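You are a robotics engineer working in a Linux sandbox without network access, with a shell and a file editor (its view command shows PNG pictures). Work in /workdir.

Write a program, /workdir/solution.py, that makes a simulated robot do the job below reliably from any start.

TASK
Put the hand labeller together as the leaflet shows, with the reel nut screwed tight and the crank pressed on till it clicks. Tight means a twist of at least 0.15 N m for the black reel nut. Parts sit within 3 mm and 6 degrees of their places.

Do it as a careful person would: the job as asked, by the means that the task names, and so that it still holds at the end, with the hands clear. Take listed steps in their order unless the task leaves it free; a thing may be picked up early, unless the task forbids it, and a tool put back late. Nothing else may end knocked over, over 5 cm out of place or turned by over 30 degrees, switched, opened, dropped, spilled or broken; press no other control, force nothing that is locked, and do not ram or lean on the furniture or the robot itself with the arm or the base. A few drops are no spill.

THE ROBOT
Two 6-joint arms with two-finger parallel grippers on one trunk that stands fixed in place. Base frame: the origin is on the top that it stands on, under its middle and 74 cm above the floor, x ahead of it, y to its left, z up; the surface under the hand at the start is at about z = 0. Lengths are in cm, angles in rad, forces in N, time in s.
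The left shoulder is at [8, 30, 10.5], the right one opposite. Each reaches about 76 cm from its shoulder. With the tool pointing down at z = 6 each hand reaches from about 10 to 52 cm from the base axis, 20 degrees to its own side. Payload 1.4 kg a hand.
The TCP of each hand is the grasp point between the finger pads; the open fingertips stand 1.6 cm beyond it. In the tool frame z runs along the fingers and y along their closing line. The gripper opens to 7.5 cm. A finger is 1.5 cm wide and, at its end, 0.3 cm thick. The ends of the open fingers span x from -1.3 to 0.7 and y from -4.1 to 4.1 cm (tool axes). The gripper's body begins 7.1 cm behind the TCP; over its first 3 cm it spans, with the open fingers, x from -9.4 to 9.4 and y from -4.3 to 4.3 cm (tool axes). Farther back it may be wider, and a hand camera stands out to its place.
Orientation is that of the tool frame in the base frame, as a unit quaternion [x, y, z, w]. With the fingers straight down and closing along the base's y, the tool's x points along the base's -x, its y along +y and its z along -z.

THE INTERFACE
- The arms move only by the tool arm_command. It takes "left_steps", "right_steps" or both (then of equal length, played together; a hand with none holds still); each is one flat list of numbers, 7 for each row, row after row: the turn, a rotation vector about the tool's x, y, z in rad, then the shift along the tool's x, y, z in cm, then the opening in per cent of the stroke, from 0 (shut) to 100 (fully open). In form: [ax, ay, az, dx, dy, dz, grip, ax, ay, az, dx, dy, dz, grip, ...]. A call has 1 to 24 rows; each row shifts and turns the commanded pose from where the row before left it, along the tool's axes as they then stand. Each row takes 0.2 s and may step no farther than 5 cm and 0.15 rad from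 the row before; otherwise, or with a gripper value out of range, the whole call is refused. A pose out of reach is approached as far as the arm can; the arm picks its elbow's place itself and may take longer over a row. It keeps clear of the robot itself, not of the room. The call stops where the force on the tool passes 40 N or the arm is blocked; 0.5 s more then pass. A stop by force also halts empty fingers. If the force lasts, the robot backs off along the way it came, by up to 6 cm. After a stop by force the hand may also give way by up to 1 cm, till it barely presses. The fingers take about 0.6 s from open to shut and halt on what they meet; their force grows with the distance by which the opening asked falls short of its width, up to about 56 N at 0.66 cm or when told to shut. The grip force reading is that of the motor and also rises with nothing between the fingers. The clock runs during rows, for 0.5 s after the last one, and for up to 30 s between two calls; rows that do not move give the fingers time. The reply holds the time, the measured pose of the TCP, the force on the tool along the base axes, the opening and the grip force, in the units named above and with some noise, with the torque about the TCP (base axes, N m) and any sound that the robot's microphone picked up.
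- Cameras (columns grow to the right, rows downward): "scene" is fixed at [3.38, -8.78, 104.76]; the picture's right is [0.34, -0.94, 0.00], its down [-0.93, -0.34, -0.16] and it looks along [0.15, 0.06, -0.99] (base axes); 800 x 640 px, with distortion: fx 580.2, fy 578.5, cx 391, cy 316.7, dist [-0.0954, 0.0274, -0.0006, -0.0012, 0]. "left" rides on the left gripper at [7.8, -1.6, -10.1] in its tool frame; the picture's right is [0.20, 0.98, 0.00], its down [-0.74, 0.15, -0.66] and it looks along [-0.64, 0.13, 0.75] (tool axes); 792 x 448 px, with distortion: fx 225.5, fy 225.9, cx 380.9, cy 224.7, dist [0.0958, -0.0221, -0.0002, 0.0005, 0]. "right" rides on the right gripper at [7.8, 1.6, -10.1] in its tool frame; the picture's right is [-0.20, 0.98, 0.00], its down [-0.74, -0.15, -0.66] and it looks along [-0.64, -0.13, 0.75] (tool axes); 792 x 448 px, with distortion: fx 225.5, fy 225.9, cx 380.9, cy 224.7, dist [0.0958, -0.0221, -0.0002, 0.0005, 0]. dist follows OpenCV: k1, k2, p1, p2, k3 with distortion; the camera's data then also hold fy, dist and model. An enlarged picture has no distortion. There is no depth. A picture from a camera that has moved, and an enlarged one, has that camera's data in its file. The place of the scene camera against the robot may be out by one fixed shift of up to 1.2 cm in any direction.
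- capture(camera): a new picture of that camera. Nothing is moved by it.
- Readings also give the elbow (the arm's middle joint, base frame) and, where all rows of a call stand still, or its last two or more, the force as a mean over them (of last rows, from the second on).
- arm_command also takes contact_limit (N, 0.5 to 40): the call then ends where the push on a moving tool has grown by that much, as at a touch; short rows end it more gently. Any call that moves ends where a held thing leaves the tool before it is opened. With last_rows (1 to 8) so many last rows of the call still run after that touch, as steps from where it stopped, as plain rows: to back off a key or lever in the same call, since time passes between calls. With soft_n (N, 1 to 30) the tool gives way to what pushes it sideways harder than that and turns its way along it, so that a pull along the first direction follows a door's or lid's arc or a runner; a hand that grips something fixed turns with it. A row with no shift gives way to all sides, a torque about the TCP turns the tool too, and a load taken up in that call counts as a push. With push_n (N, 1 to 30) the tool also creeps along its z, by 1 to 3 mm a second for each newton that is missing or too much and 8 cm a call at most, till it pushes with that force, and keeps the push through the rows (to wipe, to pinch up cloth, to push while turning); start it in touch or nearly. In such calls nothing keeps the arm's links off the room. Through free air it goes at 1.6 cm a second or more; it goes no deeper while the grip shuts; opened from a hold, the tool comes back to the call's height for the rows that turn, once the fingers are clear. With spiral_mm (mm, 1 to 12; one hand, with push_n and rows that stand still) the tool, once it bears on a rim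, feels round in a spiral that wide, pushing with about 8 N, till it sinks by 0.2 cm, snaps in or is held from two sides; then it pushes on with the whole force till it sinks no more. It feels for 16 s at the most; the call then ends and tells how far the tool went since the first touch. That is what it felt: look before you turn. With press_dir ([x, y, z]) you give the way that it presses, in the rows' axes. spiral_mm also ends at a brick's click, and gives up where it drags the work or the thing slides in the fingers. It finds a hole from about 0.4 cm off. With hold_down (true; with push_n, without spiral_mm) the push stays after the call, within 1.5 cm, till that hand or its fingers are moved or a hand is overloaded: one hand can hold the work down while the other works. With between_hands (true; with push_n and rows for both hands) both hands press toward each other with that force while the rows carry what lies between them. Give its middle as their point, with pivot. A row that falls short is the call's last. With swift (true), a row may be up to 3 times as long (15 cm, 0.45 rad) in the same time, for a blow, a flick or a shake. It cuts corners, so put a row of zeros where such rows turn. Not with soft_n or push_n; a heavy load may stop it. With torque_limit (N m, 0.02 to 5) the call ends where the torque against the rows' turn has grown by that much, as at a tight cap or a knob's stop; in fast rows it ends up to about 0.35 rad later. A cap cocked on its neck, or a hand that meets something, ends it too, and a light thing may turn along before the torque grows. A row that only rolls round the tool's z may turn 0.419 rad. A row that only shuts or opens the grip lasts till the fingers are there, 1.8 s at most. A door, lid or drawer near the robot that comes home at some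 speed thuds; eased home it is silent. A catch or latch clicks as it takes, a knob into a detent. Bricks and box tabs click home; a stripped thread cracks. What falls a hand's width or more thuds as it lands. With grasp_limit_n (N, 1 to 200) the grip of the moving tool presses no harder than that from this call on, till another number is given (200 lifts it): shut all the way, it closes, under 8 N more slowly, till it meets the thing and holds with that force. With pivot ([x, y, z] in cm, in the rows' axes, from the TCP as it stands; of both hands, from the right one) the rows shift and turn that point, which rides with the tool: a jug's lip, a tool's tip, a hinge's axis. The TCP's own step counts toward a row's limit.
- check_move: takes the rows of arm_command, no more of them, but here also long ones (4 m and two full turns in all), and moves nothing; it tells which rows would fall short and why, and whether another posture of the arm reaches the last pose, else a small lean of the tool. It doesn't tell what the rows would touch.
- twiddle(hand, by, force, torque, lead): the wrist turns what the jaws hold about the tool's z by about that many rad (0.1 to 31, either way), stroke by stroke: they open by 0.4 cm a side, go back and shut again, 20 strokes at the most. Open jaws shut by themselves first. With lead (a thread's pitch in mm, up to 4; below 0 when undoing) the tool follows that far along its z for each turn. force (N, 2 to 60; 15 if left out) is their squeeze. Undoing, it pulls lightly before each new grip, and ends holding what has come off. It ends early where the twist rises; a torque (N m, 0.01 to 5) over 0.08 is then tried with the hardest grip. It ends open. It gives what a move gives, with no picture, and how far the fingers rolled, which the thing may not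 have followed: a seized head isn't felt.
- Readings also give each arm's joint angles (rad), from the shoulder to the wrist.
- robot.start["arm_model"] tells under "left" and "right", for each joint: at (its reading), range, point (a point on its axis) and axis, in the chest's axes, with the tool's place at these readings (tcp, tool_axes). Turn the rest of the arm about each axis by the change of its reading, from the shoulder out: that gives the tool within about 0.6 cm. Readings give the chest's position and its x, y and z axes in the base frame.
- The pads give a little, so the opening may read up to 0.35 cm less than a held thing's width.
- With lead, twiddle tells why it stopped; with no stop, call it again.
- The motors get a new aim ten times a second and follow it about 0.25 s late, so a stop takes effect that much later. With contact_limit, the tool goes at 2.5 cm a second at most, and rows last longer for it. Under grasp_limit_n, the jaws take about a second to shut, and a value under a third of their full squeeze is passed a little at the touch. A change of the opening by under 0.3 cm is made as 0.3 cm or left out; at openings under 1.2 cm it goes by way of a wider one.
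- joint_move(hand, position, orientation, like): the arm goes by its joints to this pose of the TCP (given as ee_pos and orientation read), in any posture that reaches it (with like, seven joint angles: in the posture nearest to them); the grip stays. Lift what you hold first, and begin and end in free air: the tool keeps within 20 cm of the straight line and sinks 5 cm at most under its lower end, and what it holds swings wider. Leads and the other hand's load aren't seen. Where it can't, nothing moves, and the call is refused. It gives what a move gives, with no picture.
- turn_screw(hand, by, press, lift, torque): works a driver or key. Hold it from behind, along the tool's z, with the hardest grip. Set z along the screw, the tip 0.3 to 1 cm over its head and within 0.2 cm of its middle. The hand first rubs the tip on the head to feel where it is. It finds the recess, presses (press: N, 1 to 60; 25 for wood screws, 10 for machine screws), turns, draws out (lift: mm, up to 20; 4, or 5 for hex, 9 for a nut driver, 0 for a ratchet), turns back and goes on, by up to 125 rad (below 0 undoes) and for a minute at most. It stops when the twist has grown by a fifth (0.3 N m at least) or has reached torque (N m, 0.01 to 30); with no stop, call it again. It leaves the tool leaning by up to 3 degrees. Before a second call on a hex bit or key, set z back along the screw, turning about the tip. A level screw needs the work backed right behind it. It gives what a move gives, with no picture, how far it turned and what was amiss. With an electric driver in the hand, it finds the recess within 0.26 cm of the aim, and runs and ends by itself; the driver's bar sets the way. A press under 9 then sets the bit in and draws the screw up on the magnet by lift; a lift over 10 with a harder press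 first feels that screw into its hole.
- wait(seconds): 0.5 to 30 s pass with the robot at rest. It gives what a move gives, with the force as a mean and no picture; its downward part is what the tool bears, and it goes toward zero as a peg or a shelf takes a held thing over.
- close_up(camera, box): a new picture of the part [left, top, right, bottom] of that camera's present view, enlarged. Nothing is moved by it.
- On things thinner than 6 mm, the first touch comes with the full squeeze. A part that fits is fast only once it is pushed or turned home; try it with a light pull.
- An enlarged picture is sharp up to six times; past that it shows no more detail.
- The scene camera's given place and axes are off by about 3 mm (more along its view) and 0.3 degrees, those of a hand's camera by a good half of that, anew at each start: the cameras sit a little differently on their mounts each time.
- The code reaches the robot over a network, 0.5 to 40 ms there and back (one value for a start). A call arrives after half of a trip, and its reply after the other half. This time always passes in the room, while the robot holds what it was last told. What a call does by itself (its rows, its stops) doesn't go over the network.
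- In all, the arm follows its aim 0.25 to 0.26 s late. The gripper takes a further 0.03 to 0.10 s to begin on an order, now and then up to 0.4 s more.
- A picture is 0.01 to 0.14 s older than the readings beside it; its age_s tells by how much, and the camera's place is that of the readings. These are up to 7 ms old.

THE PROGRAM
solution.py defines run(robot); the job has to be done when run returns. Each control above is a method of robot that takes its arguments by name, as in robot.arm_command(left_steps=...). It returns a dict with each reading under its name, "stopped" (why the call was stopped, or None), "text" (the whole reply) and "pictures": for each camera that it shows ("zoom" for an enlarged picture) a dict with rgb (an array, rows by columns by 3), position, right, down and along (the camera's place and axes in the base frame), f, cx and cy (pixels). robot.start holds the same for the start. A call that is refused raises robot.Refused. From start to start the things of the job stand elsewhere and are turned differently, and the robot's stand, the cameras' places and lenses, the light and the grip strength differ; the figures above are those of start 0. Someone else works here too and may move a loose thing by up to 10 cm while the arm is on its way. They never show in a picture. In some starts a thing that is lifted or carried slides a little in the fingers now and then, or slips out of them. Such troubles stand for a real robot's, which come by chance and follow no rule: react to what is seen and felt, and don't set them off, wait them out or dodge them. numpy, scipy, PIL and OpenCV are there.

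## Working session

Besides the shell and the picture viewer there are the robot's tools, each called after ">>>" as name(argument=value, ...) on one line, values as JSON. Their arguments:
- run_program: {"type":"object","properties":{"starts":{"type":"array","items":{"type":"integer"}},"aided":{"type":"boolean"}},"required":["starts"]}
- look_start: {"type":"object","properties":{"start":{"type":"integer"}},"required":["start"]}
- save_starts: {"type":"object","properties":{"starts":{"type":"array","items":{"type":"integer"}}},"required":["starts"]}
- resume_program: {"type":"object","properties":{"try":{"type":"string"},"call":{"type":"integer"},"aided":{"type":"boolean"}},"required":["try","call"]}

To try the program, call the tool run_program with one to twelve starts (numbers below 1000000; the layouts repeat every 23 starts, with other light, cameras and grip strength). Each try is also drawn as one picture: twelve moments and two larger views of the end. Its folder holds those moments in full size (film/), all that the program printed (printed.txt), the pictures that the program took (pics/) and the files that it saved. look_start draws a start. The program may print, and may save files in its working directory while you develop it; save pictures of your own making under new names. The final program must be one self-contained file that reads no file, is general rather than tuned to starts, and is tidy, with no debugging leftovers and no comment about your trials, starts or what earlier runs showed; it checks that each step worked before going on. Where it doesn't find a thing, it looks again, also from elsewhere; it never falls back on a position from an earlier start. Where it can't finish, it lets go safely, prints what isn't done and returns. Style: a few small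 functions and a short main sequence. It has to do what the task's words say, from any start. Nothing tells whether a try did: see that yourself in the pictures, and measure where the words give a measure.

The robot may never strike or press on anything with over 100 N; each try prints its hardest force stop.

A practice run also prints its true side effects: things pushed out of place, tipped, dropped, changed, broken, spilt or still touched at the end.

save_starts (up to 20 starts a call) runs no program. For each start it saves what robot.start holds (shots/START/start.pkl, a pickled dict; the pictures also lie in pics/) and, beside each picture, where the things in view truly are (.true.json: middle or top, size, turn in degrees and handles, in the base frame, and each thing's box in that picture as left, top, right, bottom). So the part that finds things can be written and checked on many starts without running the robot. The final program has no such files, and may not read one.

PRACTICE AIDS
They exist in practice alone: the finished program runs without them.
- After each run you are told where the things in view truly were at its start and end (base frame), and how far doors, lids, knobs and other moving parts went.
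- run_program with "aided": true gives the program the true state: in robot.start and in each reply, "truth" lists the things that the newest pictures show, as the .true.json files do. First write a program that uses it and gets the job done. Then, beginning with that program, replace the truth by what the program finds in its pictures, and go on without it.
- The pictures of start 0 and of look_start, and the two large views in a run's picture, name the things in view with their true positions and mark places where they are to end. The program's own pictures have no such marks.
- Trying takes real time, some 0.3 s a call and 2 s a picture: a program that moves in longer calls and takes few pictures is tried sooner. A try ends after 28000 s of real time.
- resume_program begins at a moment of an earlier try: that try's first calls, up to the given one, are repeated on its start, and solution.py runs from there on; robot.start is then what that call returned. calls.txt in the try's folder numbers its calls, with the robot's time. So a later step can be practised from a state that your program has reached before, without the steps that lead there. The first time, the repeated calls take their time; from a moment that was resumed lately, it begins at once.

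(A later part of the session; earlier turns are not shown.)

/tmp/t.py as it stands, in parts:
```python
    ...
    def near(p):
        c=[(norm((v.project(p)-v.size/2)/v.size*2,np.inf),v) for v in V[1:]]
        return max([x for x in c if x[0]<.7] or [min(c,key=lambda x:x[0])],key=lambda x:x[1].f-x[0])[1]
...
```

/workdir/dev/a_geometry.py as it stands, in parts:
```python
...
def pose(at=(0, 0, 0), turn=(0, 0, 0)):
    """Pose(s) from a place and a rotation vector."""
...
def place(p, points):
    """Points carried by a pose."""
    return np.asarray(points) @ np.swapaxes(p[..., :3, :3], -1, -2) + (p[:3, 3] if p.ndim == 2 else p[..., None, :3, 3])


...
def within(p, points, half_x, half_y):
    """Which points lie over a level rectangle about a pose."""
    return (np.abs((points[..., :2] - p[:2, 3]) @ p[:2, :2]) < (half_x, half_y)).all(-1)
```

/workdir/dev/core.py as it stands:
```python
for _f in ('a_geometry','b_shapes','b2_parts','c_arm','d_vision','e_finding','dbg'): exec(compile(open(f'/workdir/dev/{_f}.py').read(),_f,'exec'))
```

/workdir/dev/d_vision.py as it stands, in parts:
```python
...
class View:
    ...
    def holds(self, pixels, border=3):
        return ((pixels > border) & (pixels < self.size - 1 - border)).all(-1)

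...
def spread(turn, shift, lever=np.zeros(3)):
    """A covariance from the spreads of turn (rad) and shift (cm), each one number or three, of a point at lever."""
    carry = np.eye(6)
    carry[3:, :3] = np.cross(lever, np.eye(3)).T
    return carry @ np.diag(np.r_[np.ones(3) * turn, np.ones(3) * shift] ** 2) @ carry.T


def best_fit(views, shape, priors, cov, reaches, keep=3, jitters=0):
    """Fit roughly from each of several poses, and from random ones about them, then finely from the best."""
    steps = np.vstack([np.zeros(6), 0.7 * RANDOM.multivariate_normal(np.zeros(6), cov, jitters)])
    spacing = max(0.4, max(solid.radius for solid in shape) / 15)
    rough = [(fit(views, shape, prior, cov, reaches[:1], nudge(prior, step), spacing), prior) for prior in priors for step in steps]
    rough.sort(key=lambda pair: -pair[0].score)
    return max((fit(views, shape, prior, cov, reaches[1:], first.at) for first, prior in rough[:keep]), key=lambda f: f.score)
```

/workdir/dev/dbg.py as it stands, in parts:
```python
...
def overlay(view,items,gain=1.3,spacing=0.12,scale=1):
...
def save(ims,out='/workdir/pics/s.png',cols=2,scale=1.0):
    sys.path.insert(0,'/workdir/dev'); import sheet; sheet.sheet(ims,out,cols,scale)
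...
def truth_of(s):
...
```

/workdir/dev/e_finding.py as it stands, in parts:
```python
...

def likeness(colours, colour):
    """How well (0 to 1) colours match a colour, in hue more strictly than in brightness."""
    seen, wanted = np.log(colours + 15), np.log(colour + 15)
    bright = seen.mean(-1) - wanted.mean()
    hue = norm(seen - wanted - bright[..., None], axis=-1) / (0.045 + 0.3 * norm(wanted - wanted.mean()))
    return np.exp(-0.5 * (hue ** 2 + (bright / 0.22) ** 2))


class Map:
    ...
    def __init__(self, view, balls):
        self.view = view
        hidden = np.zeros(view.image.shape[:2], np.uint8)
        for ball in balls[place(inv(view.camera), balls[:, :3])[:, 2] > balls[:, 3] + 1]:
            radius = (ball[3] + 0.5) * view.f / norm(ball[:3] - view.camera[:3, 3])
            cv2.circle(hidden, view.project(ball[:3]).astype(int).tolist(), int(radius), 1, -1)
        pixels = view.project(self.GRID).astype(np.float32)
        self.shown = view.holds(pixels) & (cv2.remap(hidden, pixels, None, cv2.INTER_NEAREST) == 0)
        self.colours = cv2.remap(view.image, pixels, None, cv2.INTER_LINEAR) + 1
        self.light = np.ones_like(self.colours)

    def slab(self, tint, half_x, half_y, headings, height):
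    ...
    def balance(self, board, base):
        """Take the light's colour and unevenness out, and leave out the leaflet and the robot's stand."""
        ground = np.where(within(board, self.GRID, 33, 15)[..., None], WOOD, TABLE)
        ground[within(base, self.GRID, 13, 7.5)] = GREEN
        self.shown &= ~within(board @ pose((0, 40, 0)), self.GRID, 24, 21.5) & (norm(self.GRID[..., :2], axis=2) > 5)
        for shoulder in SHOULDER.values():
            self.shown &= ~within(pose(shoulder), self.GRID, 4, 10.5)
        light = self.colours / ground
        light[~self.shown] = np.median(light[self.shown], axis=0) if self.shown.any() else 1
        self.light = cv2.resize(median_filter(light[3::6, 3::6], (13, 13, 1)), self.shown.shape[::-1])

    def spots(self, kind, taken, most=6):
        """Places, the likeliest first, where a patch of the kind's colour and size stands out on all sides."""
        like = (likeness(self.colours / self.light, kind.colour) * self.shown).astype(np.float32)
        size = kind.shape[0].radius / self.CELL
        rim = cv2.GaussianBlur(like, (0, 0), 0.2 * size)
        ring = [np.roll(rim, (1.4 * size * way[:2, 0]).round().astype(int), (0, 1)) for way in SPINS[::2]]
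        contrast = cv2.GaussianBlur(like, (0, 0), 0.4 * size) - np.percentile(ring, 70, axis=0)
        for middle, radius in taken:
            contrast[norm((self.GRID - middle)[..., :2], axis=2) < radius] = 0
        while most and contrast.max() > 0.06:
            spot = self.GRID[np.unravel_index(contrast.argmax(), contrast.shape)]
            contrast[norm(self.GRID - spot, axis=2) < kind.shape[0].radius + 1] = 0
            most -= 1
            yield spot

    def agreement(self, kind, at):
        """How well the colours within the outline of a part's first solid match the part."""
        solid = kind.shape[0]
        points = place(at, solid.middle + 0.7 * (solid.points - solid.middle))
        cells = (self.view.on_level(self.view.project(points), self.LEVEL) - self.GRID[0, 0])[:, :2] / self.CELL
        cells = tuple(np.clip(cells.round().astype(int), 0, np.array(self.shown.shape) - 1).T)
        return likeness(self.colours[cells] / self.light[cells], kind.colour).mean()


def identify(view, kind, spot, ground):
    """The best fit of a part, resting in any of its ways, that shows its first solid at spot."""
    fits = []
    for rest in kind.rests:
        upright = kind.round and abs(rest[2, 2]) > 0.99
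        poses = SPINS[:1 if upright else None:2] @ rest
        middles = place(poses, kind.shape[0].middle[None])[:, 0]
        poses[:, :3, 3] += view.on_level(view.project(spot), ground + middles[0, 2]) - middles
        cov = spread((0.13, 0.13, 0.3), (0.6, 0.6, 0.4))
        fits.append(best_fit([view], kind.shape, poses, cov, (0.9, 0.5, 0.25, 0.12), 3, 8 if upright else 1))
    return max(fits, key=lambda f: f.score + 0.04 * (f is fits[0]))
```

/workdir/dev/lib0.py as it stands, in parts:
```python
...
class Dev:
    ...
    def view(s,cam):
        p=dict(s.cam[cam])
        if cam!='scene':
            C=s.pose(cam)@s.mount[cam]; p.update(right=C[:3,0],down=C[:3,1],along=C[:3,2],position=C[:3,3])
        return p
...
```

```bash
cd /workdir; cat /tmp/t.py; echo ------; cat /tmp/v.py; echo -----; cat dev/lib1.py; echo ----; cat dev/fit_arm_error.py; echo; cat dev/fit_finger.py; cat solution.py; cat tab.py
```

```text
exec(open('/workdir/dev/ba.py').read())
KINDS=[COVER,SPOOL,NEST,ROLL,HUB,DRUM,ROLLER,CRANK,NUT]
for s in map(int,sys.argv[1:]):
    ds=[ld(f) for f in sorted(glob.glob(f'runs/007_start{s}/p*.pkl'))]; V=[View(d['pic']) for d in ds]; TT=truth_of(s); T={t['name'].split()[-1]:t for t in TT}
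    t0=time.time(); B=[]
    for h in HANDS:
        F=link_poses(h,joints_for(h,readpose(ds[0]['read'],h))[0]); B+=[*arm_balls(F),carried(F[-1],hand_balls(7.5,SIDE[h]))]
    balls=np.vstack(B)
    M=Map(V[0],balls); B=best_fit(V[:1],BOARD,[M.slab((1,0,-1),33,15,np.arange(-110,-69,2.5)*DEG,0)],spread([.01,.01,.03],[1,1,1]),[2,1,.6,.4],jitters=4)
    fix=levelled(B.at,0)@inv(B.at); board=fix@B.at
    for v in V: v.camera=fix@v.camera
    M=Map(V[0],balls); p=M.slab((-.5,1,-.5),13,7.5,np.arange(0,180,5)*DEG,.8); A=best_fit(V[:1],BASE,p@SPINS[::12],spread([.003,.003,.05],[1,1,.1]),[1.5,.7,.4])
    sh=A.at[:3,3]-truthpose(T['base'])[:3,3]; M.balance(board,A.at)
    print('---',s,f'{B.score:.2f} {A.score:.2f}',fmt(inv(truthpose(T['base']))@A.at),f'{time.time()-t0:.1f}s')
    def near(p):
        c=[(norm((v.project(p)-v.size/2)/v.size*2,np.inf),v) for v in V[1:]]
        return max([x for x in c if x[0]<.7] or [min(c,key=lambda x:x[0])],key=lambda x:x[1].f-x[0])[1]
    taken=[]
    for k in KINDS:
        line=[]; t0=time.time(); new=[]; worst=(0,0)
        for n,spot in enumerate(M.spots(k,taken,4)):
            g=.8 if within(board,spot,33,15) else 0
            f=identify(near(spot),k,spot,g); mid=place(f.at,k.middle)
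            d=min((norm((mid-sh-t['centre'])[:2]),t['tilt']) for t in TT if t['name'].split()[-1]==k.name.split()[-1])
            if d[0]<1: new.append((place(f.at,k.shape[0].middle),k.shape[0].radius*.9)); line.append(f"#{n} {f.score:.2f} c{M.agreement(k,f.at):.1f} d{d[0]:.1f}"+(f" TILT{np.degrees(np.arccos(f.at[2,2])):.0f}/{d[1]}" if abs(np.degrees(np.arccos(f.at[2,2]))-d[1])>8 else ''))
            else: worst=max(worst,(round(f.score,2),round(M.agreement(k,f.at),1)))
        taken+=new
        print(f'{k.name.split()[-1]}:',' '.join(line) or 'MISSED',f'({worst[0]:.2f} c{worst[1]})' if worst[0]>.3 else '',end=' | ')
    print()
------
exec(open('/workdir/dev/ba.py').read())
ims=[]
for s in map(int,sys.argv[1:]):
    ds=[ld(f) for f in sorted(glob.glob(f'runs/007_start{s}/p000*.pkl'))]; V=[View(d['pic']) for d in ds]; B=[]
    for h in HANDS:
        F=link_poses(h,joints_for(h,readpose(ds[0]['read'],h))[0]); B+=[*arm_balls(F),carried(F[-1],hand_balls(7.5,SIDE[h]))]
    balls=np.vstack(B)
    M=Map(V[0],balls); B=best_fit(V[:1],BOARD,[M.slab((1,0,-1),33,15,np.arange(-110,-69,2.5)*DEG,0)],spread([.01,.01,.03],[1,1,1]),[2,1,.6,.4],jitters=4)
    fix=levelled(B.at,0)@inv(B.at); board=fix@B.at
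    for v in V: v.camera=fix@v.camera
    M=Map(V[0],balls); p=M.slab((-.5,1,-.5),13,7.5,np.arange(0,180,5)*DEG,.8); M.balance(board,p)
    im=np.clip(M.colours/M.light*(0.5+0.5*M.shown[...,None]),0,255).astype(np.uint8); im=cv2.resize(im,None,fx=1.6,fy=1.6)
    for k,c in ((ROLLER,(255,0,255)),(HUB,(0,0,255)),(CRANK,(255,0,0)),(ROLL,(0,160,0))):
        for n,p in enumerate(M.spots(k,[],4)):
            u=((p-M.GRID[0,0])[:2]/M.CELL*1.6).astype(int)[::-1]; cv2.putText(im,str(n),u.tolist(),0,.5,c,2)
    ims.append(im)
save(ims)
-----
exec(open('/workdir/dev/lib0.py').read())
exec(open('/workdir/dev/core.py').read())
class Dev2(Dev):
    def jgo(s,h,goal,fix=0):
        q0,_=joints_for(h,s.pose(h)); q1,m=joints_for(h,goal)
        if m<0: print('unreachable',h,fmt(goal),m); return False
        for n in range(1,80):
            P=link_poses(h,np.linspace(q0,q1,n+1))[-1]; D=inv(P[:-1])@P[1:]
            rows=np.hstack([turn_of(D),D[:,:3,3],np.full((n,1),s.grip[h])])
            if norm(rows[:,:3],axis=1).max()<0.14 and norm(rows[:,3:6],axis=1).max()<4: break
        for i in range(0,n,24): s.cmd(h,rows[i:i+24])
        e=gap(goal,s.pose(h)); 0 and print('jgo',h,fmt(goal),'err',np.degrees(e[:3]).round(1),e[3:].round(2),'minz',P[:,2,3].min().round(1))
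        return True
    def full(s,cam,tag=''):
        H,W=s.cam[cam]['rgb'].shape[:2]
        return s.keep(tag,cam,s.robot.close_up(camera=cam,box=[0,0,W,H]))
    def park(s,h):
        sg=1 if h=='left' else -1
        s.jgo(h,pointing(SHOULDER[h]*[1,1,0]+[26*np.cos(.7),sg*26*np.sin(.7),20],sg*.7,0.35))
def az(h,p): return np.arctan2(p[1]-SHOULDER[h][1],p[0]-SHOULDER[h][0])
----
exec(open('/workdir/dev/ba.py').read())
from scipy.optimize import least_squares
G=ld('dev/basegroups.pkl')
MASS=[(1,(0,0,13),1.5),(2,(-5,0,13),1.0),(3,(-2,0,4),.45),(4,(0,0,2),.4),(5,(1,0,7),.7)]
def torques(h,q):
    F=link_poses(h,q); t=np.zeros(6)
    for k,c,m in MASS:
        w=place(F[k],np.array(c,float))
        for j in range(k+1): t[j]+=np.cross(w-F[j][:3,3],[0,0,-m*9.81])@(F[j][:3,:3]@LINKS[j][1])/100
    return t
for run in ('runs/005_start2','runs/005_start9','runs/005_start7'):
  for h in HANDS:
    gs=[g for g in G if g['run']==run and g['cam']==h and g['score']>0.54]
    Tt=[g['true']@inv(g['at'])@g['read'] for g in gs]; Q=[joints_for(h,g['read'])[0] for g in gs]; TQ=[torques(h,q) for q in Q]
    E=np.array([gap(g['read'],t) for g,t in zip(gs,Tt)]); print(run,h,len(gs),'mean',np.degrees(E[:,:3].mean(0)).round(1),E[:,3:].mean(0).round(2),'sd',np.degrees(E[:,:3].std(0)).round(2),E[:,3:].std(0).round(2))
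    for name,sig in (('dq+M+B',[.05]*6+[.003]*3+[.2]*3+[.005]*3+[.05]*3+[1e-6]*6),('+base',[.05]*6+[.003]*3+[.2]*3+[.05]*3+[1]*3+[1e-6]*6),('+flex',[.05]*6+[.003]*3+[.2]*3+[.005]*3+[.05]*3+[.01]*6),('all',[.05]*6+[.03]*3+[1]*3+[.05]*3+[1]*3+[.01]*6)):
        sig=np.array(sig)
        def res(x):
            return np.array([gap(pose(x[15:18]+[30,0,0],x[12:15])@pose([-30,0,0])@link_poses(h,q+x[:6]+x[18:24]*tq)[-1]@pose(x[9:12],x[6:9]),t) for q,t,tq in zip(Q,Tt,TQ)])
        x=least_squares(lambda x:np.r_[(res(x*sig)/([.002]*3+[.04]*3)).ravel(),x],np.zeros(24)).x*sig; r=res(x)
        print('  ',name,'rms',np.degrees(r[:,:3].std(0)).round(2),r[:,3:].std(0).round(3),'dq',np.degrees(x[:6]).round(1),'M',np.degrees(x[6:9]).round(1),x[9:12].round(2),*(('B',np.degrees(x[12:15]).round(1),x[15:18].round(1)) if name in('+base','all') else ()),*(('flex',np.degrees(x[19:23]).round(2)) if name in('+flex','all') else ()))

exec(open('/workdir/dev/ba.py').read())
P=dict(zt=1.5,xa=-.6,xb=.6,xc=1.0,t0=.25,zk=-1.2,tk=.6,xd=-1.8,zd=0.15,xe=-5.3,w=0.,dw=0.,zc=-5.7,tp=.12)
def finger(w,zt,xa,xb,xc,t0,zk,tk,xd,zd,xe,dw,zc,tp):
    out=[]
    fx=lambda z: xb+(xc-xb)*(zt-z)/(zt-zc)
    bx=lambda z: xd+(xe-xd)*(zd-z)/(zd-zc)
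    for s in (1,-1):
        pad=[(x,y,z) for x,z in ((xa,zt),(xb,zt),(xc,zc),(xe,zc),(xd,zd)) for y in (0,tp)]
        tip=[(xa+.02,tp,zt),(xb-.02,tp,zt),(xa+.02,t0,zt),(xb-.02,t0,zt),(fx(zk)-.02,tk,zk),(fx(zk)-.02,tp,zk),(xd+.2,tp,zd),(xd+.2,t0,zd),(bx(zk)+.2,tp,zk),(bx(zk)+.2,tk,zk)]
        root=[(fx(zk)-.02,tk,zk),(fx(zk)-.02,tp,zk),(bx(zk)+.3,tp,zk),(bx(zk)+.3,tk,zk)]+[(x,y,z) for x in (xe+.5,xc-.02) for y in (tp,2.3) for z in (-5.9,-6.5)]
        out+=[Solid([(x,s*((w+dw)/2+y),z) for x,y,z in pts],weight=k) for pts,k in ((pad,1),(tip,1),(root,0))]
    return out
groups=[]
for run in sorted(glob.glob('runs/006*')):
  st=ld(run+'/start.pkl')
  for h in HANDS:
    ds=[d for d in map(ld,sorted(glob.glob(run+'/p00[0-7]*'))) if d['cam']==h]
    groups.append(dict(views=[(View(d['pic'],mount_of(st,h)),d['read'][h+'_width']) for d in ds],at=np.eye(4),name=run[-6:]+h))
K=np.eye(6); K[3:,:3]=np.cross([7.8,0,-10.1],np.eye(3)).T
cov=K@spread(0.002,0.15)@K.T
free=['zt','xa','xb','xc','t0','zk','tk','xd','zd','xe','dw','zc']; p=dict(P); ps=np.ones(len(free))*.5; ps[-2]=.05
for reach in (.4,.3,.2,.15,.1,.1,.1,.07,.07,.07,.07):
    H=np.diag(1/ps**2); b=np.array([P[k]-p[k] for k in free])/ps**2; sc=[]
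    for g in groups:
        for it in range(2):
            A=np.zeros((6+len(free),)*2); c=np.zeros(len(A)); A[:6,:6]=inv(cov); c[:6]=A[:6,:6]@gap(g['at'],np.eye(4))
            for v,w in g['views']:
                pp={**p,'w':w}; shape=finger(**pp); P0=points_of(finger,pp); off=np.cumsum([0]+[len(a) for a in P0]); P0=np.vstack(P0)
                D=np.stack([(np.vstack(points_of(finger,{**pp,k:p[k]+1e-3}))-P0)/1e-3 for k in free],-1)
                m=Matches(v,shape,g['at'],reach,0.12); own,ends,share=v.last
                miss,trust,J=m.pull(g['at'],2.5 if reach>.12 else 1.5); sc.append(m.pull(g['at'],.8)[1].mean())
                dP=D[off[own]+ends[:,0]]*(1-share)[:,None,None]+D[off[own]+ends[:,1]]*share[:,None,None]
                J=np.hstack([J,np.einsum('ni,nik->nk',J[:,3:]@g['at'][:3,:3],dP)])
                W=J.T*(0.1*trust/(1.5*m.stride)**2); A+=W@J; c+=W@miss
            if it==0: g['at']=nudge(g['at'],np.linalg.solve(A[:6,:6],c[:6]))
        Kk=A[6:,:6]@inv(A[:6,:6]); H+=A[6:,6:]-Kk@A[:6,6:]; b+=c[6:]-Kk@c[:6]; g['A']=A;g['c']=c
    d=np.linalg.solve(H,b)
    for k,x in zip(free,d): p[k]+=x
    for g in groups: g['at']=nudge(g['at'],np.linalg.solve(g['A'][:6,:6],g['c'][:6]-g['A'][:6,6:]@d))
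    print(np.mean(sc).round(2),' '.join(f'{k}={p[k]:.2f}' for k in free))
for g in groups: print(g['name'],fmt(g['at']),np.sqrt(np.diag(inv(g['A'][:6,:6]))).round(4))
save([overlay(v,[(finger(**{**p,'w':w}),g['at'])],gain=1.6) for g in groups[2:4] for v,w in g['views'][1:3]])
exec(open('/workdir/dev/lib1.py').read())
def run(robot):
    d=Dev2(robot); pickle.dump(robot.start,open('start.pkl','wb'))
    for h in HANDS:
        s=1 if h=='left' else -1
        d.jgo(h,link_poses(h,np.array([s*0.1,-0.7,1.7,0.2,0,0]))[-1])
    d.full('scene','full')
    for y in (-36,0,36):
        for x in (14,42): d.zoom('scene',[x,y,0],2.5,'tile')
    tr=pickle.load(open('p000_full.pkl','rb'))['truth']
    for t in (tr['things'] if isinstance(tr,dict) else tr):
        if 'leaflet' not in t['name'] and 'board' not in t['name'] and 'labeller base' not in t['name'] and t['centre'][0]>0 and abs(t['centre'][1])<50: d.zoom('scene',t['centre'],6,t['name'].split()[-1])
    rng=np.random.default_rng(0); log=[]
    h='right' if rng.random()<2 and int(abs(robot.start['left_ee_pos'][0])*100)%2 else 'left'
    s=1 if h=='left' else -1
    G=pointing([32,s*6,13],-s*0.75,0.25); d.jgo(h,G); qc=joints_for(h,G)[0]
    for k in range(30):
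        dq=rng.normal(size=6)*[.05,.15,.4,1.0][rng.integers(4)]*DEG*np.array([1,1,1,2,2,2])
        D=inv(link_poses(h,qc)[-1])@link_poses(h,qc+dq)[-1]; qc=qc+dq
        r=d.cmd(h,[[*turn_of(D),*D[:3,3],100]]); log.append((qc,joints_for(h,d.pose(h))[0],r[h+'_force'],r['t'],r['text']))
        if k%5==4: r=d.r=robot.wait(seconds=2); log.append((qc,joints_for(h,d.pose(h))[0],r[h+'_force'],r['t'],r['text']))
    pickle.dump((h,log),open('steps.pkl','wb'))
import json,sys,glob
for s in sys.argv[1:]:
    d={}
    for cam in ('scene','left','right'):
        for t in json.load(open(f'shots/{s}/pics/000_{cam}.true.json'))['things']:
            d[(t['name'],tuple(t['centre']))]=t
    c=json.load(open(f'shots/{s}/pics/000_scene.json'))
    print('---',s,c['position'],c['along'],c['f'])
    for t in d.values():
        print(f"{t['name']:22s}",t['centre'],t['size'],t['yaw'],t['tilt'],t['foot_top_z'], {k:v for k,v in t.items() if k not in ('name','centre','size','yaw','tilt','foot_top_z','box')} or '')
```

View /workdir/start0/pics/000_scene.png

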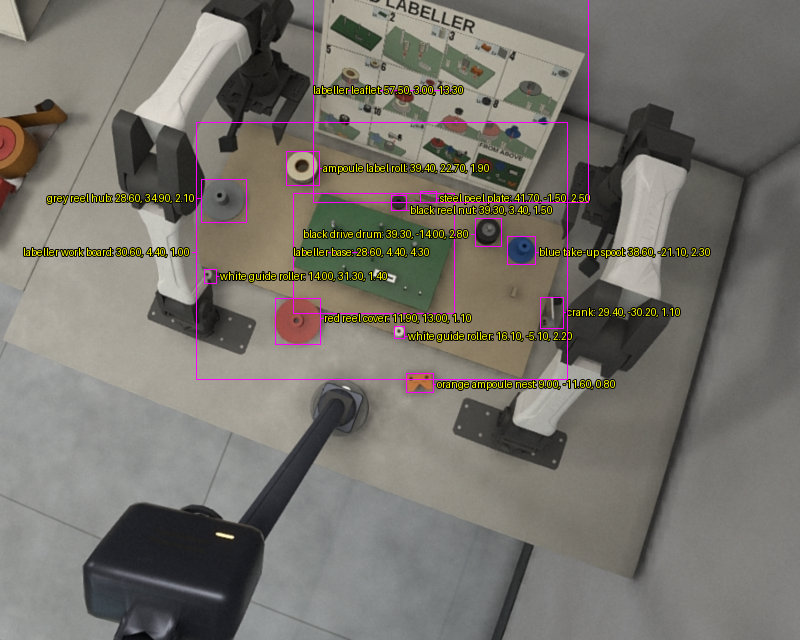

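```bash
cd /workdir; python - <<'E'
import re
s=open('dev/e_finding.py').read()
s=s.replace("radius = (ball[3] + 0.5) * view.f","radius = (ball[3] + 0.8) * view.f")
s=s.replace("""        self.shown &= ~within(board @ pose((0, 40, 0)), self.GRID, 24, 21.5) & (norm(self.GRID[..., :2], axis=2) > 5)
""","""        self.shown &= ~within(board @ pose((0, 40, 0)), self.GRID, 25, 23) & (norm(self.GRID[..., :2], axis=2) > 5.5)
        self.shown &= within(board, self.GRID, 54, 35)
""")
s=s.replace("""        like = (likeness(self.colours / self.light, kind.colour) * self.shown).astype(np.float32)
        size = kind.shape[0].radius / self.CELL
        rim = cv2.GaussianBlur(like, (0, 0), 0.2 * size)
""","""        like = likeness(self.colours / self.light, kind.colour).astype(np.float32)
        size = kind.shape[0].radius / self.CELL
        rim = cv2.GaussianBlur(like * self.inside + 0.5 * ~self.inside, (0, 0), 0.2 * size)
        like *= self.shown
""")
s=s.replace("""        self.shown = view.holds(pixels) & (""","""        self.inside = view.holds(pixels)
        self.shown = self.inside & (""")
open('dev/e_finding.py','w').write(s)
E
time python /tmp/t.py 0 1 2 3 4 5 > /tmp/o1 & python /tmp/t.py 6 7 8 9 10 11 > /tmp/o2; wait; cat /tmp/o1 /tmp/o2
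```

```text
--- 0 0.69 0.66 [0.09 0.91 0.12] [ 0.1  0.  -0.3] 0.7s
cover: #0 0.81 c0.7 d0.3  | spool: #0 0.70 c0.9 d0.3  | nest: #0 0.71 c0.5 d0.2  | roll: #0 0.81 c0.8 d0.2  | hub: #0 0.74 c0.9 d0.4  | drum: #0 0.75 c0.7 d0.2 (0.31 c0.7) | roller: #0 0.77 c0.5 d0.2 #1 0.85 c0.8 d0.2 (0.39 c0.3) | crank: #1 0.41 c0.4 d0.3 TILT104/114 (0.35 c0.8) | nut: #0 0.48 c0.8 d0.1 (0.33 c0.6) | 
--- 1 0.65 0.68 [0.17 1.1  0.22] [ 0.2 -0.1  0.3] 0.7s
cover: #0 0.84 c1.0 d0.4  | spool: #0 0.80 c0.8 d0.2  | nest: #0 0.77 c0.4 d0.2 (0.43 c0.2) | roll: #0 0.81 c0.9 d0.3  | hub: #0 0.73 c0.9 d0.5 TILT179/0  | drum: #0 0.78 c0.6 d0.2  | roller: #0 0.85 c0.8 d0.2 (0.49 c0.4) | crank: #0 0.67 c0.5 d0.1  | nut: #0 0.57 c0.7 d0.2 (0.63 c0.7) | 
--- 2 0.70 0.65 [-0.09 -1.08  0.2 ] [ 0.2 -0.  -0.5] 0.6s
cover: #0 0.82 c0.8 d0.1  | spool: #0 0.80 c0.7 d0.4  | nest: #0 0.70 c0.7 d0.3 (0.60 c0.2) | roll: MISSED  | hub: #0 0.80 c0.9 d0.1  | drum: #1 0.80 c0.7 d0.3  | roller: #0 0.84 c0.8 d0.2 (0.53 c0.4) | crank: #0 0.40 c0.7 d0.3  | nut: #0 0.43 c0.8 d0.7 (0.52 c0.9) | 
--- 3 0.70 0.68 [-0.65  0.71  0.18] [0.1 0.  0.1] 0.7s
cover: #0 0.85 c0.5 d0.4  | spool: #0 0.80 c0.8 d0.2  | nest: #0 0.72 c0.5 d0.2 (0.41 c0.0) | roll: #0 0.78 c0.9 d0.1 (0.62 c0.6) | hub: #0 0.71 c0.7 d0.4  | drum: #0 0.80 c0.7 d0.1  | roller: #0 0.85 c0.7 d0.2 (0.52 c0.4) | crank: #0 0.63 c0.6 d0.1  | nut: #0 0.43 c0.8 d0.2 (0.49 c0.5) | 
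--- 4 0.61 0.64 [0.74 0.28 0.13] [ 0.1 -0.  -0.5] 0.9s
cover: #0 0.77 c0.9 d0.5  | spool: #0 0.72 c0.9 d0.1  | nest: #0 0.62 c0.9 d0.3 (0.38 c0.1) | roll: #0 0.74 c0.8 d0.3  | hub: MISSED (0.57 c0.9) | drum: #0 0.73 c0.6 d0.3  | roller: #0 0.77 c0.4 d0.2 (0.41 c0.3) | crank: #1 0.46 c0.5 d0.3 (0.38 c0.4) | nut: #0 0.45 c0.8 d0.1 (0.34 c0.4) | 
--- 5 0.65 0.65 [-1.3   0.88  0.08] [0.2 0.  0.1] 0.8s
cover: #0 0.79 c0.8 d0.4  | spool: #0 0.72 c0.8 d0.3  | nest: #0 0.69 c0.7 d0.4 (0.40 c0.3) | roll: MISSED  | hub: MISSED  | drum: #0 0.75 c0.6 d0.3  | roller: MISSED (0.53 c0.5) | crank: #1 0.33 c0.6 d0.7  | nut: #0 0.61 c0.7 d0.1 (0.31 c0.4) | 
--- 6 0.66 0.66 [0.23 0.27 0.08] [0.2 0.  0.2] 0.7s
cover: #0 0.81 c1.0 d0.5  | spool: #0 0.58 c0.7 d0.3 #2 0.17 c0.1 d1.0 TILT117/17  | nest: #0 0.79 c0.9 d0.3  | roll: #0 0.78 c0.7 d0.4  | hub: MISSED  | drum: #1 0.80 c0.6 d0.4  | roller: MISSED (0.35 c0.3) | crank: #1 0.50 c0.6 d0.3  | nut: #0 0.63 c0.7 d0.1 (0.31 c0.4) | 
--- 7 0.70 0.65 [-0.64  0.15  0.16] [0.2 0.  0.4] 0.7s
cover: #0 0.83 c0.9 d0.4  | spool: #0 0.78 c0.7 d0.2  | nest: #0 0.74 c0.8 d0.2 (0.57 c0.0) | roll: MISSED (0.64 c0.6) | hub: #0 0.68 c0.9 d0.2  | drum: #0 0.78 c0.7 d0.1  | roller: MISSED (0.54 c0.4) | crank: #1 0.75 c0.5 d0.2 (0.31 c0.8) | nut: #0 0.54 c0.8 d0.2 (0.34 c0.5) | 
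--- 8 0.49 0.68 [-0.4   0.84  0.1 ] [ 0.1 -0.   0.3] 0.6s
cover: #0 0.79 c0.9 d0.3  | spool: #0 0.77 c0.9 d0.1  | nest: MISSED  | roll: #0 0.82 c0.9 d0.1 (0.54 c0.3) | hub: MISSED  | drum: #0 0.81 c0.6 d0.1  | roller: #0 0.86 c0.7 d0.1 (0.49 c0.5) | crank: MISSED  | nut: #0 0.58 c0.9 d0.2 (0.34 c0.4) | 
--- 9 0.69 0.68 [-0.6  -0.88  0.09] [ 0.2 -0.   0.2] 0.6s
cover: #0 0.81 c0.6 d0.3  | spool: #0 0.79 c0.7 d0.4  | nest: #0 0.70 c0.7 d0.4 (0.45 c0.1) | roll: #0 0.81 c0.9 d0.2 (0.47 c0.3) | hub: #0 0.77 c0.9 d0.4  | drum: #0 0.73 c0.7 d0.3 (0.33 c0.3) | roller: #0 0.71 c0.8 d0.3 (0.53 c0.1) | crank: #1 0.63 c0.6 d0.3  | nut: #0 0.59 c0.8 d0.1 (0.53 c0.4) | 
--- 10 0.68 0.68 [1.04 0.8  0.2 ] [ 0.1 -0.1 -0.6] 0.9s
cover: #0 0.81 c0.9 d0.4  | spool: #0 0.71 c0.9 d0.3  | nest: #0 0.70 c0.5 d0.2  | roll: #0 0.81 c0.9 d0.3 (0.44 c0.4) | hub: MISSED  | drum: #0 0.79 c0.6 d0.3 (0.33 c0.7) | roller: #1 0.86 c0.7 d0.3 (0.43 c0.3) | crank: #1 0.43 c0.3 d0.6  | nut: #0 0.60 c0.8 d0.0 (0.59 c0.7) | 
--- 11 0.64 0.66 [ 0.65 -0.47  0.13] [ 0.  -0.2 -0.2] 0.8s
cover: #0 0.82 c0.8 d0.2  | spool: #0 0.67 c0.8 d0.5  | nest: #0 0.68 c0.8 d0.3 (0.42 c0.1) | roll: #0 0.83 c0.9 d0.3  | hub: MISSED (0.46 c0.9) | drum: #0 0.81 c0.7 d0.5  | roller: #0 0.85 c0.7 d0.5 (0.58 c0.4) | crank: #2 0.69 c0.7 d0.6  | nut: #0 0.56 c0.8 d0.3  | 
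real	0m48.679s
user	0m47.723s
sys	0m0.589s
```

```bash
cd /workdir; python - <<'E'
exec(open('/workdir/dev/ba.py').read())
for s in range(12):
    print(s,' '.join(f"{t['name'].split()[-1]}({t['centre'][0]:.0f},{t['centre'][1]:.0f},{t['centre'][2]:.1f}|{t['tilt']})" for t in truth_of(s) if t['name'].split()[-1] in ('roller','hub','roll','crank')))
E
python /tmp/v.py 4 5 6 10
```

```text
0 hub(29,35,2.1|0) roll(39,23,1.9|0) roller(14,31,1.4|0) roller(16,-5,2.2|0) crank(29,-30,1.1|114)
1 hub(42,24,2.1|0) roll(34,10,1.9|0) roller(21,-11,2.2|0) roller(15,6,1.4|0) crank(32,-33,1.8|94)
2 hub(39,26,2.1|0) roll(47,-1,1.9|0) roller(20,2,2.2|0) roller(12,-16,1.4|0) crank(40,-31,1.8|94)
3 hub(31,28,2.1|0) roll(46,8,1.9|0) roller(22,6,2.2|0) roller(15,-12,1.4|0) crank(31,-32,1.8|94)
4 hub(50,20,2.1|11) roll(34,9,1.9|0) roller(14,-7,1.4|0) roller(30,-38,2.2|0) crank(31,-27,1.8|94)
5 hub(45,38,2.1|0) roll(34,26,1.9|0) roller(28,42,1.4|0) roller(8,-11,1.4|0) crank(51,-20,1.5|98)
6 hub(33,40,2.1|0) roll(34,26,1.9|0) roller(16,-2,1.4|0) roller(12,2,1.4|0) crank(31,-11,1.8|94)
7 hub(44,38,2.1|0) roll(30,26,1.9|0) roller(11,-0,1.4|0) roller(8,-9,1.4|0) crank(34,-18,1.8|94)
8 hub(42,19,2.1|0) roll(48,-0,1.9|0) roller(23,-21,2.2|0) roller(15,-16,1.4|0) crank(33,-44,1.7|93)
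9 hub(41,40,2.1|0) roll(42,14,1.9|0) roller(8,6,1.4|0) roller(14,6,0.9|90) crank(30,-12,2.8|0)
10 hub(39,21,2.1|0) roll(40,10,1.9|0) roller(22,-11,2.2|0) roller(13,-17,1.4|0) crank(42,-44,1.5|115)
11 hub(48,29,2.1|0) roll(34,16,1.9|0) roller(15,-5,1.4|0) roller(21,-26,2.2|0) crank(33,-34,1.7|93)
```

View /workdir/pics/s.png

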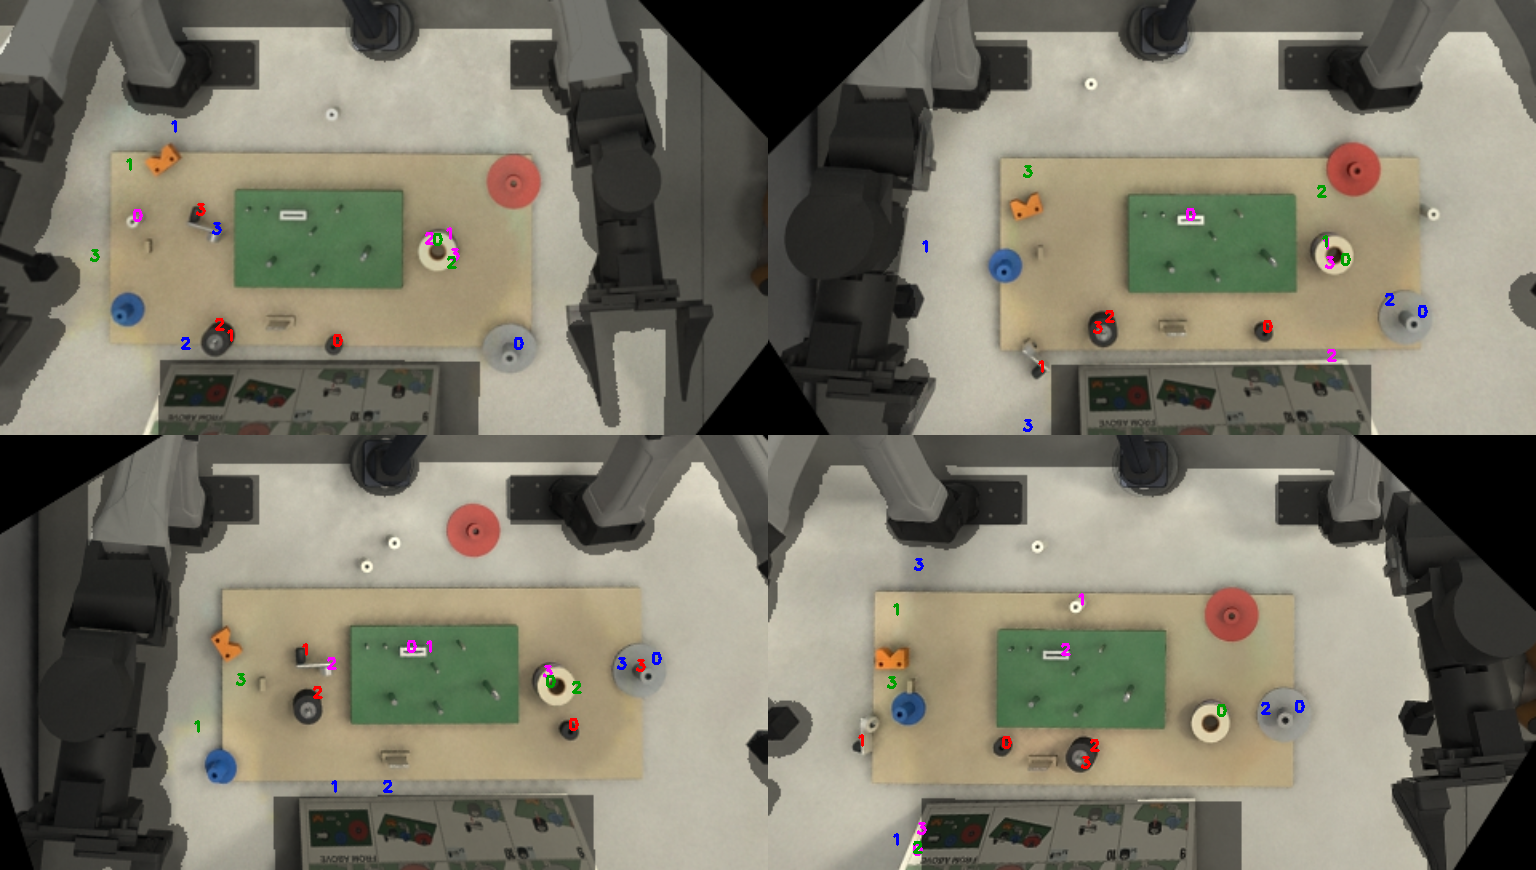

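```bash
cd /workdir; python - <<'E'
s=open('dev/e_finding.py').read()
s=s.replace('''def likeness(colours, colour):
    """How well (0 to 1) colours match a colour, in hue more strictly than in brightness."""
    seen, wanted = np.log(colours + 15), np.log(colour + 15)
    bright = seen.mean(-1) - wanted.mean()
    hue = norm(seen - wanted - bright[..., None], axis=-1) / (0.045 + 0.3 * norm(wanted - wanted.mean()))
    return np.exp(-0.5 * (hue ** 2 + (bright / 0.22) ** 2))
''','''def likeness(colours, colour, darker=0.3, brighter=0.25, tint=0.06):
    """How well (0 to 1) colours match a colour, given how much darker, brighter or tinted they may look."""
    seen, wanted = np.log(colours + 15), np.log(colour + 15)
    bright = (seen - wanted).mean(-1)
    hue = norm(seen - wanted - bright[..., None], axis=-1) / (tint * (1 + 6 * np.std(wanted, axis=-1) * 3 ** 0.5))
    return np.exp(-0.5 * (hue ** 2 + (bright / np.where(bright < 0, darker, brighter)) ** 2))
''')
s=s.replace('''        self.light = cv2.resize(median_filter(light[3::6, 3::6], (13, 13, 1)), self.shown.shape[::-1])
''','''        self.colours /= cv2.resize(median_filter(light[3::6, 3::6], (13, 13, 1)), self.shown.shape[::-1])
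        bare = likeness(self.colours, ground, 0.1, 0.06, 0.03)
        rim = within(board, self.GRID, 34, 16) & ~within(board, self.GRID, 32, 14)
        bare[rim] = np.maximum(*(likeness(self.colours[rim], colour, 0.1, 0.06, 0.03) for colour in (WOOD, TABLE)))
        self.odd = (1 - bare) * self.shown
''')
s=s.replace("        self.light = np.ones_like(self.colours)\n","")
s=s.replace('''        like = likeness(self.colours / self.light, kind.colour).astype(np.float32)
        size = kind.shape[0].radius / self.CELL
        rim = cv2.GaussianBlur(like * self.inside + 0.5 * ~self.inside, (0, 0), 0.2 * size)
        like *= self.shown
''','''        like = likeness(self.colours, kind.colour) * self.odd
        size = kind.shape[0].half[0] / self.CELL
        rim = cv2.GaussianBlur(like + 0.3 * ~self.shown, (0, 0), 0.2 * size)
''')
s=s.replace("(1.4 * size * way","((1.3 * size + 3) * way")
s=s.replace("cv2.GaussianBlur(like, (0, 0), 0.4 * size)","cv2.GaussianBlur(like, (0, 0), 0.55 * size)")
s=s.replace("""        self.inside = view.holds(pixels)
        self.shown = self.inside & (""","""        self.shown = view.holds(pixels) & (""")
s=s.replace("return likeness(self.colours[cells] / self.light[cells], kind.colour).mean()","return (likeness(self.colours[cells], kind.colour) * self.odd[cells]).mean()")
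s=s.replace('''        cov = spread((0.13, 0.13, 0.3), (0.6, 0.6, 0.4))
        fits.append(best_fit([view], kind.shape, poses, cov, (0.9, 0.5, 0.25, 0.12), 3, 8 if upright else 1))''','''        off = 0.3 + 0.2 * kind.shape[0].radius
        cov = spread((0.13, 0.13, 0.3), (off, off, 0.4))
        fits.append(best_fit([view], kind.shape, poses, cov, (1.5 * off, 0.5, 0.25, 0.12), 3, 10 if upright else 1))''')
open('dev/e_finding.py','w').write(s)
s=open('/tmp/v.py').read().replace('M.colours/M.light*(0.5+0.5*M.shown[...,None])','M.colours*(0.3+0.7*M.odd[...,None])'); open('/tmp/v.py','w').write(s)
s=open('/tmp/t.py').read().replace("taken=[]","taken=[(place(A.at,(x,0,1)),7) for x in (-6,0,6)]").replace('KINDS=[COVER,SPOOL,NEST,ROLL,HUB,DRUM,ROLLER,CRANK,NUT]','KINDS=[COVER,SPOOL,NEST,HUB,ROLL,DRUM,CRANK,NUT,ROLLER]').replace("new.append((place(f.at,k.shape[0].middle),k.shape[0].radius*.9))","new.append((place(f.at,k.middle),k.radius))"); open('/tmp/t.py','w').write(s)
E
time python /tmp/t.py 0 1 2 3 4 5 > /tmp/o1 & python /tmp/t.py 6 7 8 9 10 11 > /tmp/o2; wait; cat /tmp/o1 /tmp/o2 | grep -v '^---' | sed 's/ d0\.[0-5]//g; s/#0 //g;s/ 0\./ ./g;s/c0\./c./g'
```

```text
cover: .81 c.8  | spool: .75 c.9  | nest: .71 c.6 (0.48 c.1) | hub: .74 c.9  | roll: .81 c.8 (0.52 c.6) | drum: .75 c.8  | crank: #1 .43 c.4 TILT104/114 (0.36 c.6) | nut: .50 c.9 (0.34 c.8) | roller: .86 c1.0 TILT8/0  | 
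cover: .83 c1.0  | spool: .80 c.9  | nest: .79 c.6 (0.45 c.2) | hub: .79 c.8  | roll: .80 c.9 (0.50 c.7) | drum: .79 c.7  | crank: .67 c.6  | nut: .58 c.8 (0.55 c.8) | roller: .85 c.7 #1 .82 c.7  | 
cover: .82 c.9  | spool: .79 c.7  | nest: .70 c.8 (0.58 c.2) | hub: .80 c.9  | roll: MISSED (0.67 c.7) | drum: .79 c.8  | crank: .40 c.8  | nut: #1 .57 c.9  | roller: .86 c.8 #1 .84 c.8 (0.39 c.4) | 
cover: .85 c.6  | spool: .80 c.8 #3 .18 c.2 TILT111/0  | nest: .72 c.6 (0.66 c.2) | hub: .77 c.7  | roll: #2 .80 c.9  | drum: .79 c.8  | crank: .63 c.7  | nut: .45 c.8 (0.39 c.5) | roller: .86 c.8 #3 .80 c.7 (0.34 c.8) | 
cover: .75 c1.0  | spool: .73 c.9 (0.38 c.0) | nest: .61 c1.0 (0.60 c.2) | hub: .69 c.9  | roll: .74 c.9 (0.58 c.6) | drum: .77 c.7  | crank: #1 .47 c.6 (0.41 c.4) | nut: .43 c.9 (0.40 c.0) | roller: .77 c.5 #3 .77 c.5 (0.35 c.6) | 
cover: .80 c.9  | spool: .73 c.8  | nest: .69 c.7 (0.59 c.2) | hub: .73 c.8  | roll: #1 .80 c.8 (0.61 c.7) | drum: .76 c.7  | crank: #1 .22 c.7 (0.32 c.5) | nut: .61 c.8 (0.60 c.8) | roller: .85 c.9 #1 .71 c.3 (0.42 c.5) | 
cover: .81 c1.0  | spool: .52 c.8 d0.6 TILT123/17 #3 .16 c.1 d0.9 TILT117/17 (0.34 c.1) | nest: .79 c1.0 (0.58 c.2) | hub: .73 c.9  | roll: .75 c.7 (0.63 c.7) | drum: .77 c.7  | crank: #1 .51 c.7  | nut: .61 c.7 (0.40 c.5) | roller: .80 c.6 #1 .82 c.7  | 
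cover: .83 c1.0  | spool: .78 c.8  | nest: .73 c.8 (0.59 c.3) | hub: .75 c.9  | roll: #1 .83 c.9 (0.54 c.6) | drum: .77 c.7  | crank: #1 .73 c.7 (0.31 c.8) | nut: .43 c.9 (0.31 c.4) | roller: #2 .85 c1.0 #3 .81 c1.0 (0.49 c.9) | 
cover: .79 c1.0  | spool: .77 c.8  | nest: MISSED (0.39 c.2) | hub: .78 c.9  | roll: #1 .81 c.9 (0.63 c.5) | drum: .81 c.7  | crank: MISSED  | nut: .57 c.9 (0.31 c.0) | roller: .86 c.8 #1 .84 c.7  | 
cover: .81 c.7  | spool: .79 c.8  | nest: .70 c.8 (0.47 c.1) | hub: .76 c.9  | roll: MISSED (0.65 c.6) | drum: .65 c.8  | crank: #1 .63 c.7  | nut: .59 c.8 (0.48 c.5) | roller: .73 c.7 #1 .86 c1.0  | 
cover: .81 c1.0  | spool: .72 c.9  | nest: .70 c.6  | hub: .78 c.9  | roll: #2 .81 c.9 (0.67 c.7) | drum: .74 c.6 (0.32 c.6) | crank: .43 c.4 d0.6  | nut: .58 c.8 (0.59 c.8) | roller: #1 .85 c.8 #2 .84 c.7 (0.37 c.7) | 
cover: .82 c.9  | spool: .68 c.8  | nest: .71 c.9 d0.9 TILT84/0 (0.59 c.2) | hub: .72 c.9  | roll: #2 .81 c.9 (0.67 c.7) | drum: .81 c.8  | crank: #1 .68 c.8 d0.6  | nut: .54 c.8  | roller: .85 c.7 #1 .81 c.8  | 
real	0m58.801s
user	0m57.916s
sys	0m0.531s
```

```bash
cd /workdir; python - <<'E'
s=open('dev/e_finding.py').read()
s=s.replace("cv2.GaussianBlur(like, (0, 0), 0.55 * size)","cv2.filter2D(like, -1, disc / disc.sum())")
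s=s.replace("        rim = cv2.GaussianBlur(like + 0.3","        disc = cv2.getStructuringElement(cv2.MORPH_ELLIPSE, (2 * int(size) + 1,) * 2)\n        rim = cv2.GaussianBlur(like + 0.3")
s=s.replace("cov = spread((0.13, 0.13, 0.3), (off, off, 0.4))","cov = spread((0.18, 0.18, 0.3), (off, off, 0.4))")
s=s.replace("3, 10 if upright else 1))","4, 16 if upright else 2))")
s=s.replace("f.score + 0.04 * (f is fits[0])","f.score + 0.07 * (f is fits[0])")
open('dev/e_finding.py','w').write(s)
s=open('/tmp/t.py').read().replace("if d[0]<1: new","if d[0]<1 and k is CRANK: IMS.append(overlay(near(spot),[(k.shape,f.at)])[170:470,250:550])\n            if d[0]<1: new").replace("for s in map","IMS=[]\nfor s in map")+"\npickle.dump(IMS,open(f'/tmp/ims{sys.argv[1]}.pkl','wb'))\n"; open('/tmp/t.py','w').write(s)
E
time python /tmp/t.py 0 1 2 3 4 5 > /tmp/o1 & python /tmp/t.py 6 7 8 9 10 11 > /tmp/o2; wait; cat /tmp/o1 /tmp/o2 | grep -v '^---' | sed 's/ d0\.[0-5]//g; s/#0 //g;s/ 0\./ ./g;s/c0\./c./g;s/cover.*| spool/spool/'; python -c "
exec(open('dev/core.py').read()); save(ld('/tmp/ims0.pkl')+ld('/tmp/ims6.pkl'),cols=4,scale=1.2)"
```

```text
spool: .71 c.9  | nest: .73 c.6 (0.44 c.1) | hub: .75 c.9  | roll: .81 c.8 (0.56 c.6) | drum: .78 c.7 (0.31 c.2) | crank: #1 .46 c.5 (0.39 c.3) | nut: .53 c.9 (0.38 c.8) | roller: .86 c1.0 TILT8/0 #1 .77 c.5  | 
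spool: .81 c.9  | nest: .79 c.6 (0.59 c.2) | hub: .79 c.8  | roll: .80 c.9 (0.63 c.7) | drum: .71 c.7 (0.41 c.3) | crank: #1 .67 c.6 (0.35 c.4) | nut: .58 c.8 (0.56 c.8) | roller: .85 c.7 #1 .83 c.8  | 
spool: .80 c.8  | nest: .70 c.8 (0.57 c.2) | hub: .82 c.9  | roll: .79 c.9 (0.67 c.7) | drum: .77 c.8 (0.31 c.7) | crank: .40 c.8 (0.35 c.3) | nut: .53 c.9 d0.7  | roller: .86 c.8 #1 .84 c.8 (0.43 c.1) | 
spool: .80 c.8  | nest: .71 c.6 (0.58 c.1) | hub: .77 c.7  | roll: .81 c.9 (0.50 c.7) | drum: .78 c.8  | crank: .63 c.7  | nut: .55 c.8 (0.34 c.5) | roller: .86 c.8 #1 .86 c.8 (0.46 c.5) | 
spool: .70 c.9 (0.48 c.0) | nest: .62 c.9 (0.58 c.2) | hub: .70 c.9  | roll: .70 c.9 (0.63 c.6) | drum: .76 c.7 (0.32 c.2) | crank: #1 .41 c.5 (0.37 c.4) | nut: .44 c.9 (0.41 c.0) | roller: .78 c.5 #1 .84 c.8 TILT14/0 (0.47 c.6) | 
spool: .71 c.8  | nest: .69 c.7 (0.58 c.1) | hub: .74 c.8  | roll: .78 c.7 (0.65 c.7) | drum: .70 c.7  | crank: .33 c.6 d0.7  | nut: .60 c.8 (0.57 c.8) | roller: .86 c1.0 #1 .71 c.3 (0.42 c.5) | 
spool: .52 c.8 d0.6 TILT123/17 (0.47 c.0) | nest: .79 c1.0 (0.46 c.2) | hub: .73 c.9  | roll: .75 c.7  | drum: .78 c.7  | crank: #1 .52 c.7  | nut: .62 c.7 (0.39 c.5) | roller: .86 c.6 #1 .82 c.7  | 
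spool: .77 c.8  | nest: .73 c.8 (0.60 c.5) | hub: .76 c.9  | roll: .82 c.9 (0.66 c.7) | drum: .82 c.7 (0.41 c.2) | crank: #1 .73 c.7 (0.40 c.8) | nut: .49 c.9 (0.35 c.0) | roller: .85 c1.0 #1 .82 c1.0 (0.56 c1.0) | 
spool: .78 c.8  | nest: MISSED (0.43 c.1) | hub: .78 c.9  | roll: .81 c.9 (0.63 c.6) | drum: .80 c.7  | crank: MISSED  | nut: .59 c.9 (0.31 c.0) | roller: .86 c.8 #1 .86 c1.0 TILT9/0  | 
spool: .77 c.8  | nest: .60 c.8 TILT89/0 (0.59 c.1) | hub: .77 c.9  | roll: .81 c.9 (0.54 c.8) | drum: .68 c.8 (0.32 c.1) | crank: .63 c.7  | nut: .61 c.8 (0.31 c.3) | roller: .73 c.7 #1 .85 c1.0  | 
spool: .74 c.9  | nest: .70 c.6 (0.40 c.1) | hub: .78 c.9  | roll: .81 c.9 (0.66 c.7) | drum: .71 c.7  | crank: #1 .50 c.4 d0.6 (0.34 c.8) | nut: .61 c.8 (0.59 c.8) | roller: .85 c.7 #1 .84 c.7 (0.37 c.7) | 
spool: .66 c.8  | nest: .67 c.8 (0.58 c.2) | hub: .73 c.9  | roll: .81 c.9 (0.54 c.7) | drum: .80 c.8  | crank: #1 .69 c.8 d0.6 (0.34 c.4) | nut: .46 c.9 (0.34 c.8) | roller: .85 c.7 #1 .86 c1.0 (0.44 c.4) | 
real	1m24.916s
user	1m23.653s
sys	0m0.598s
```

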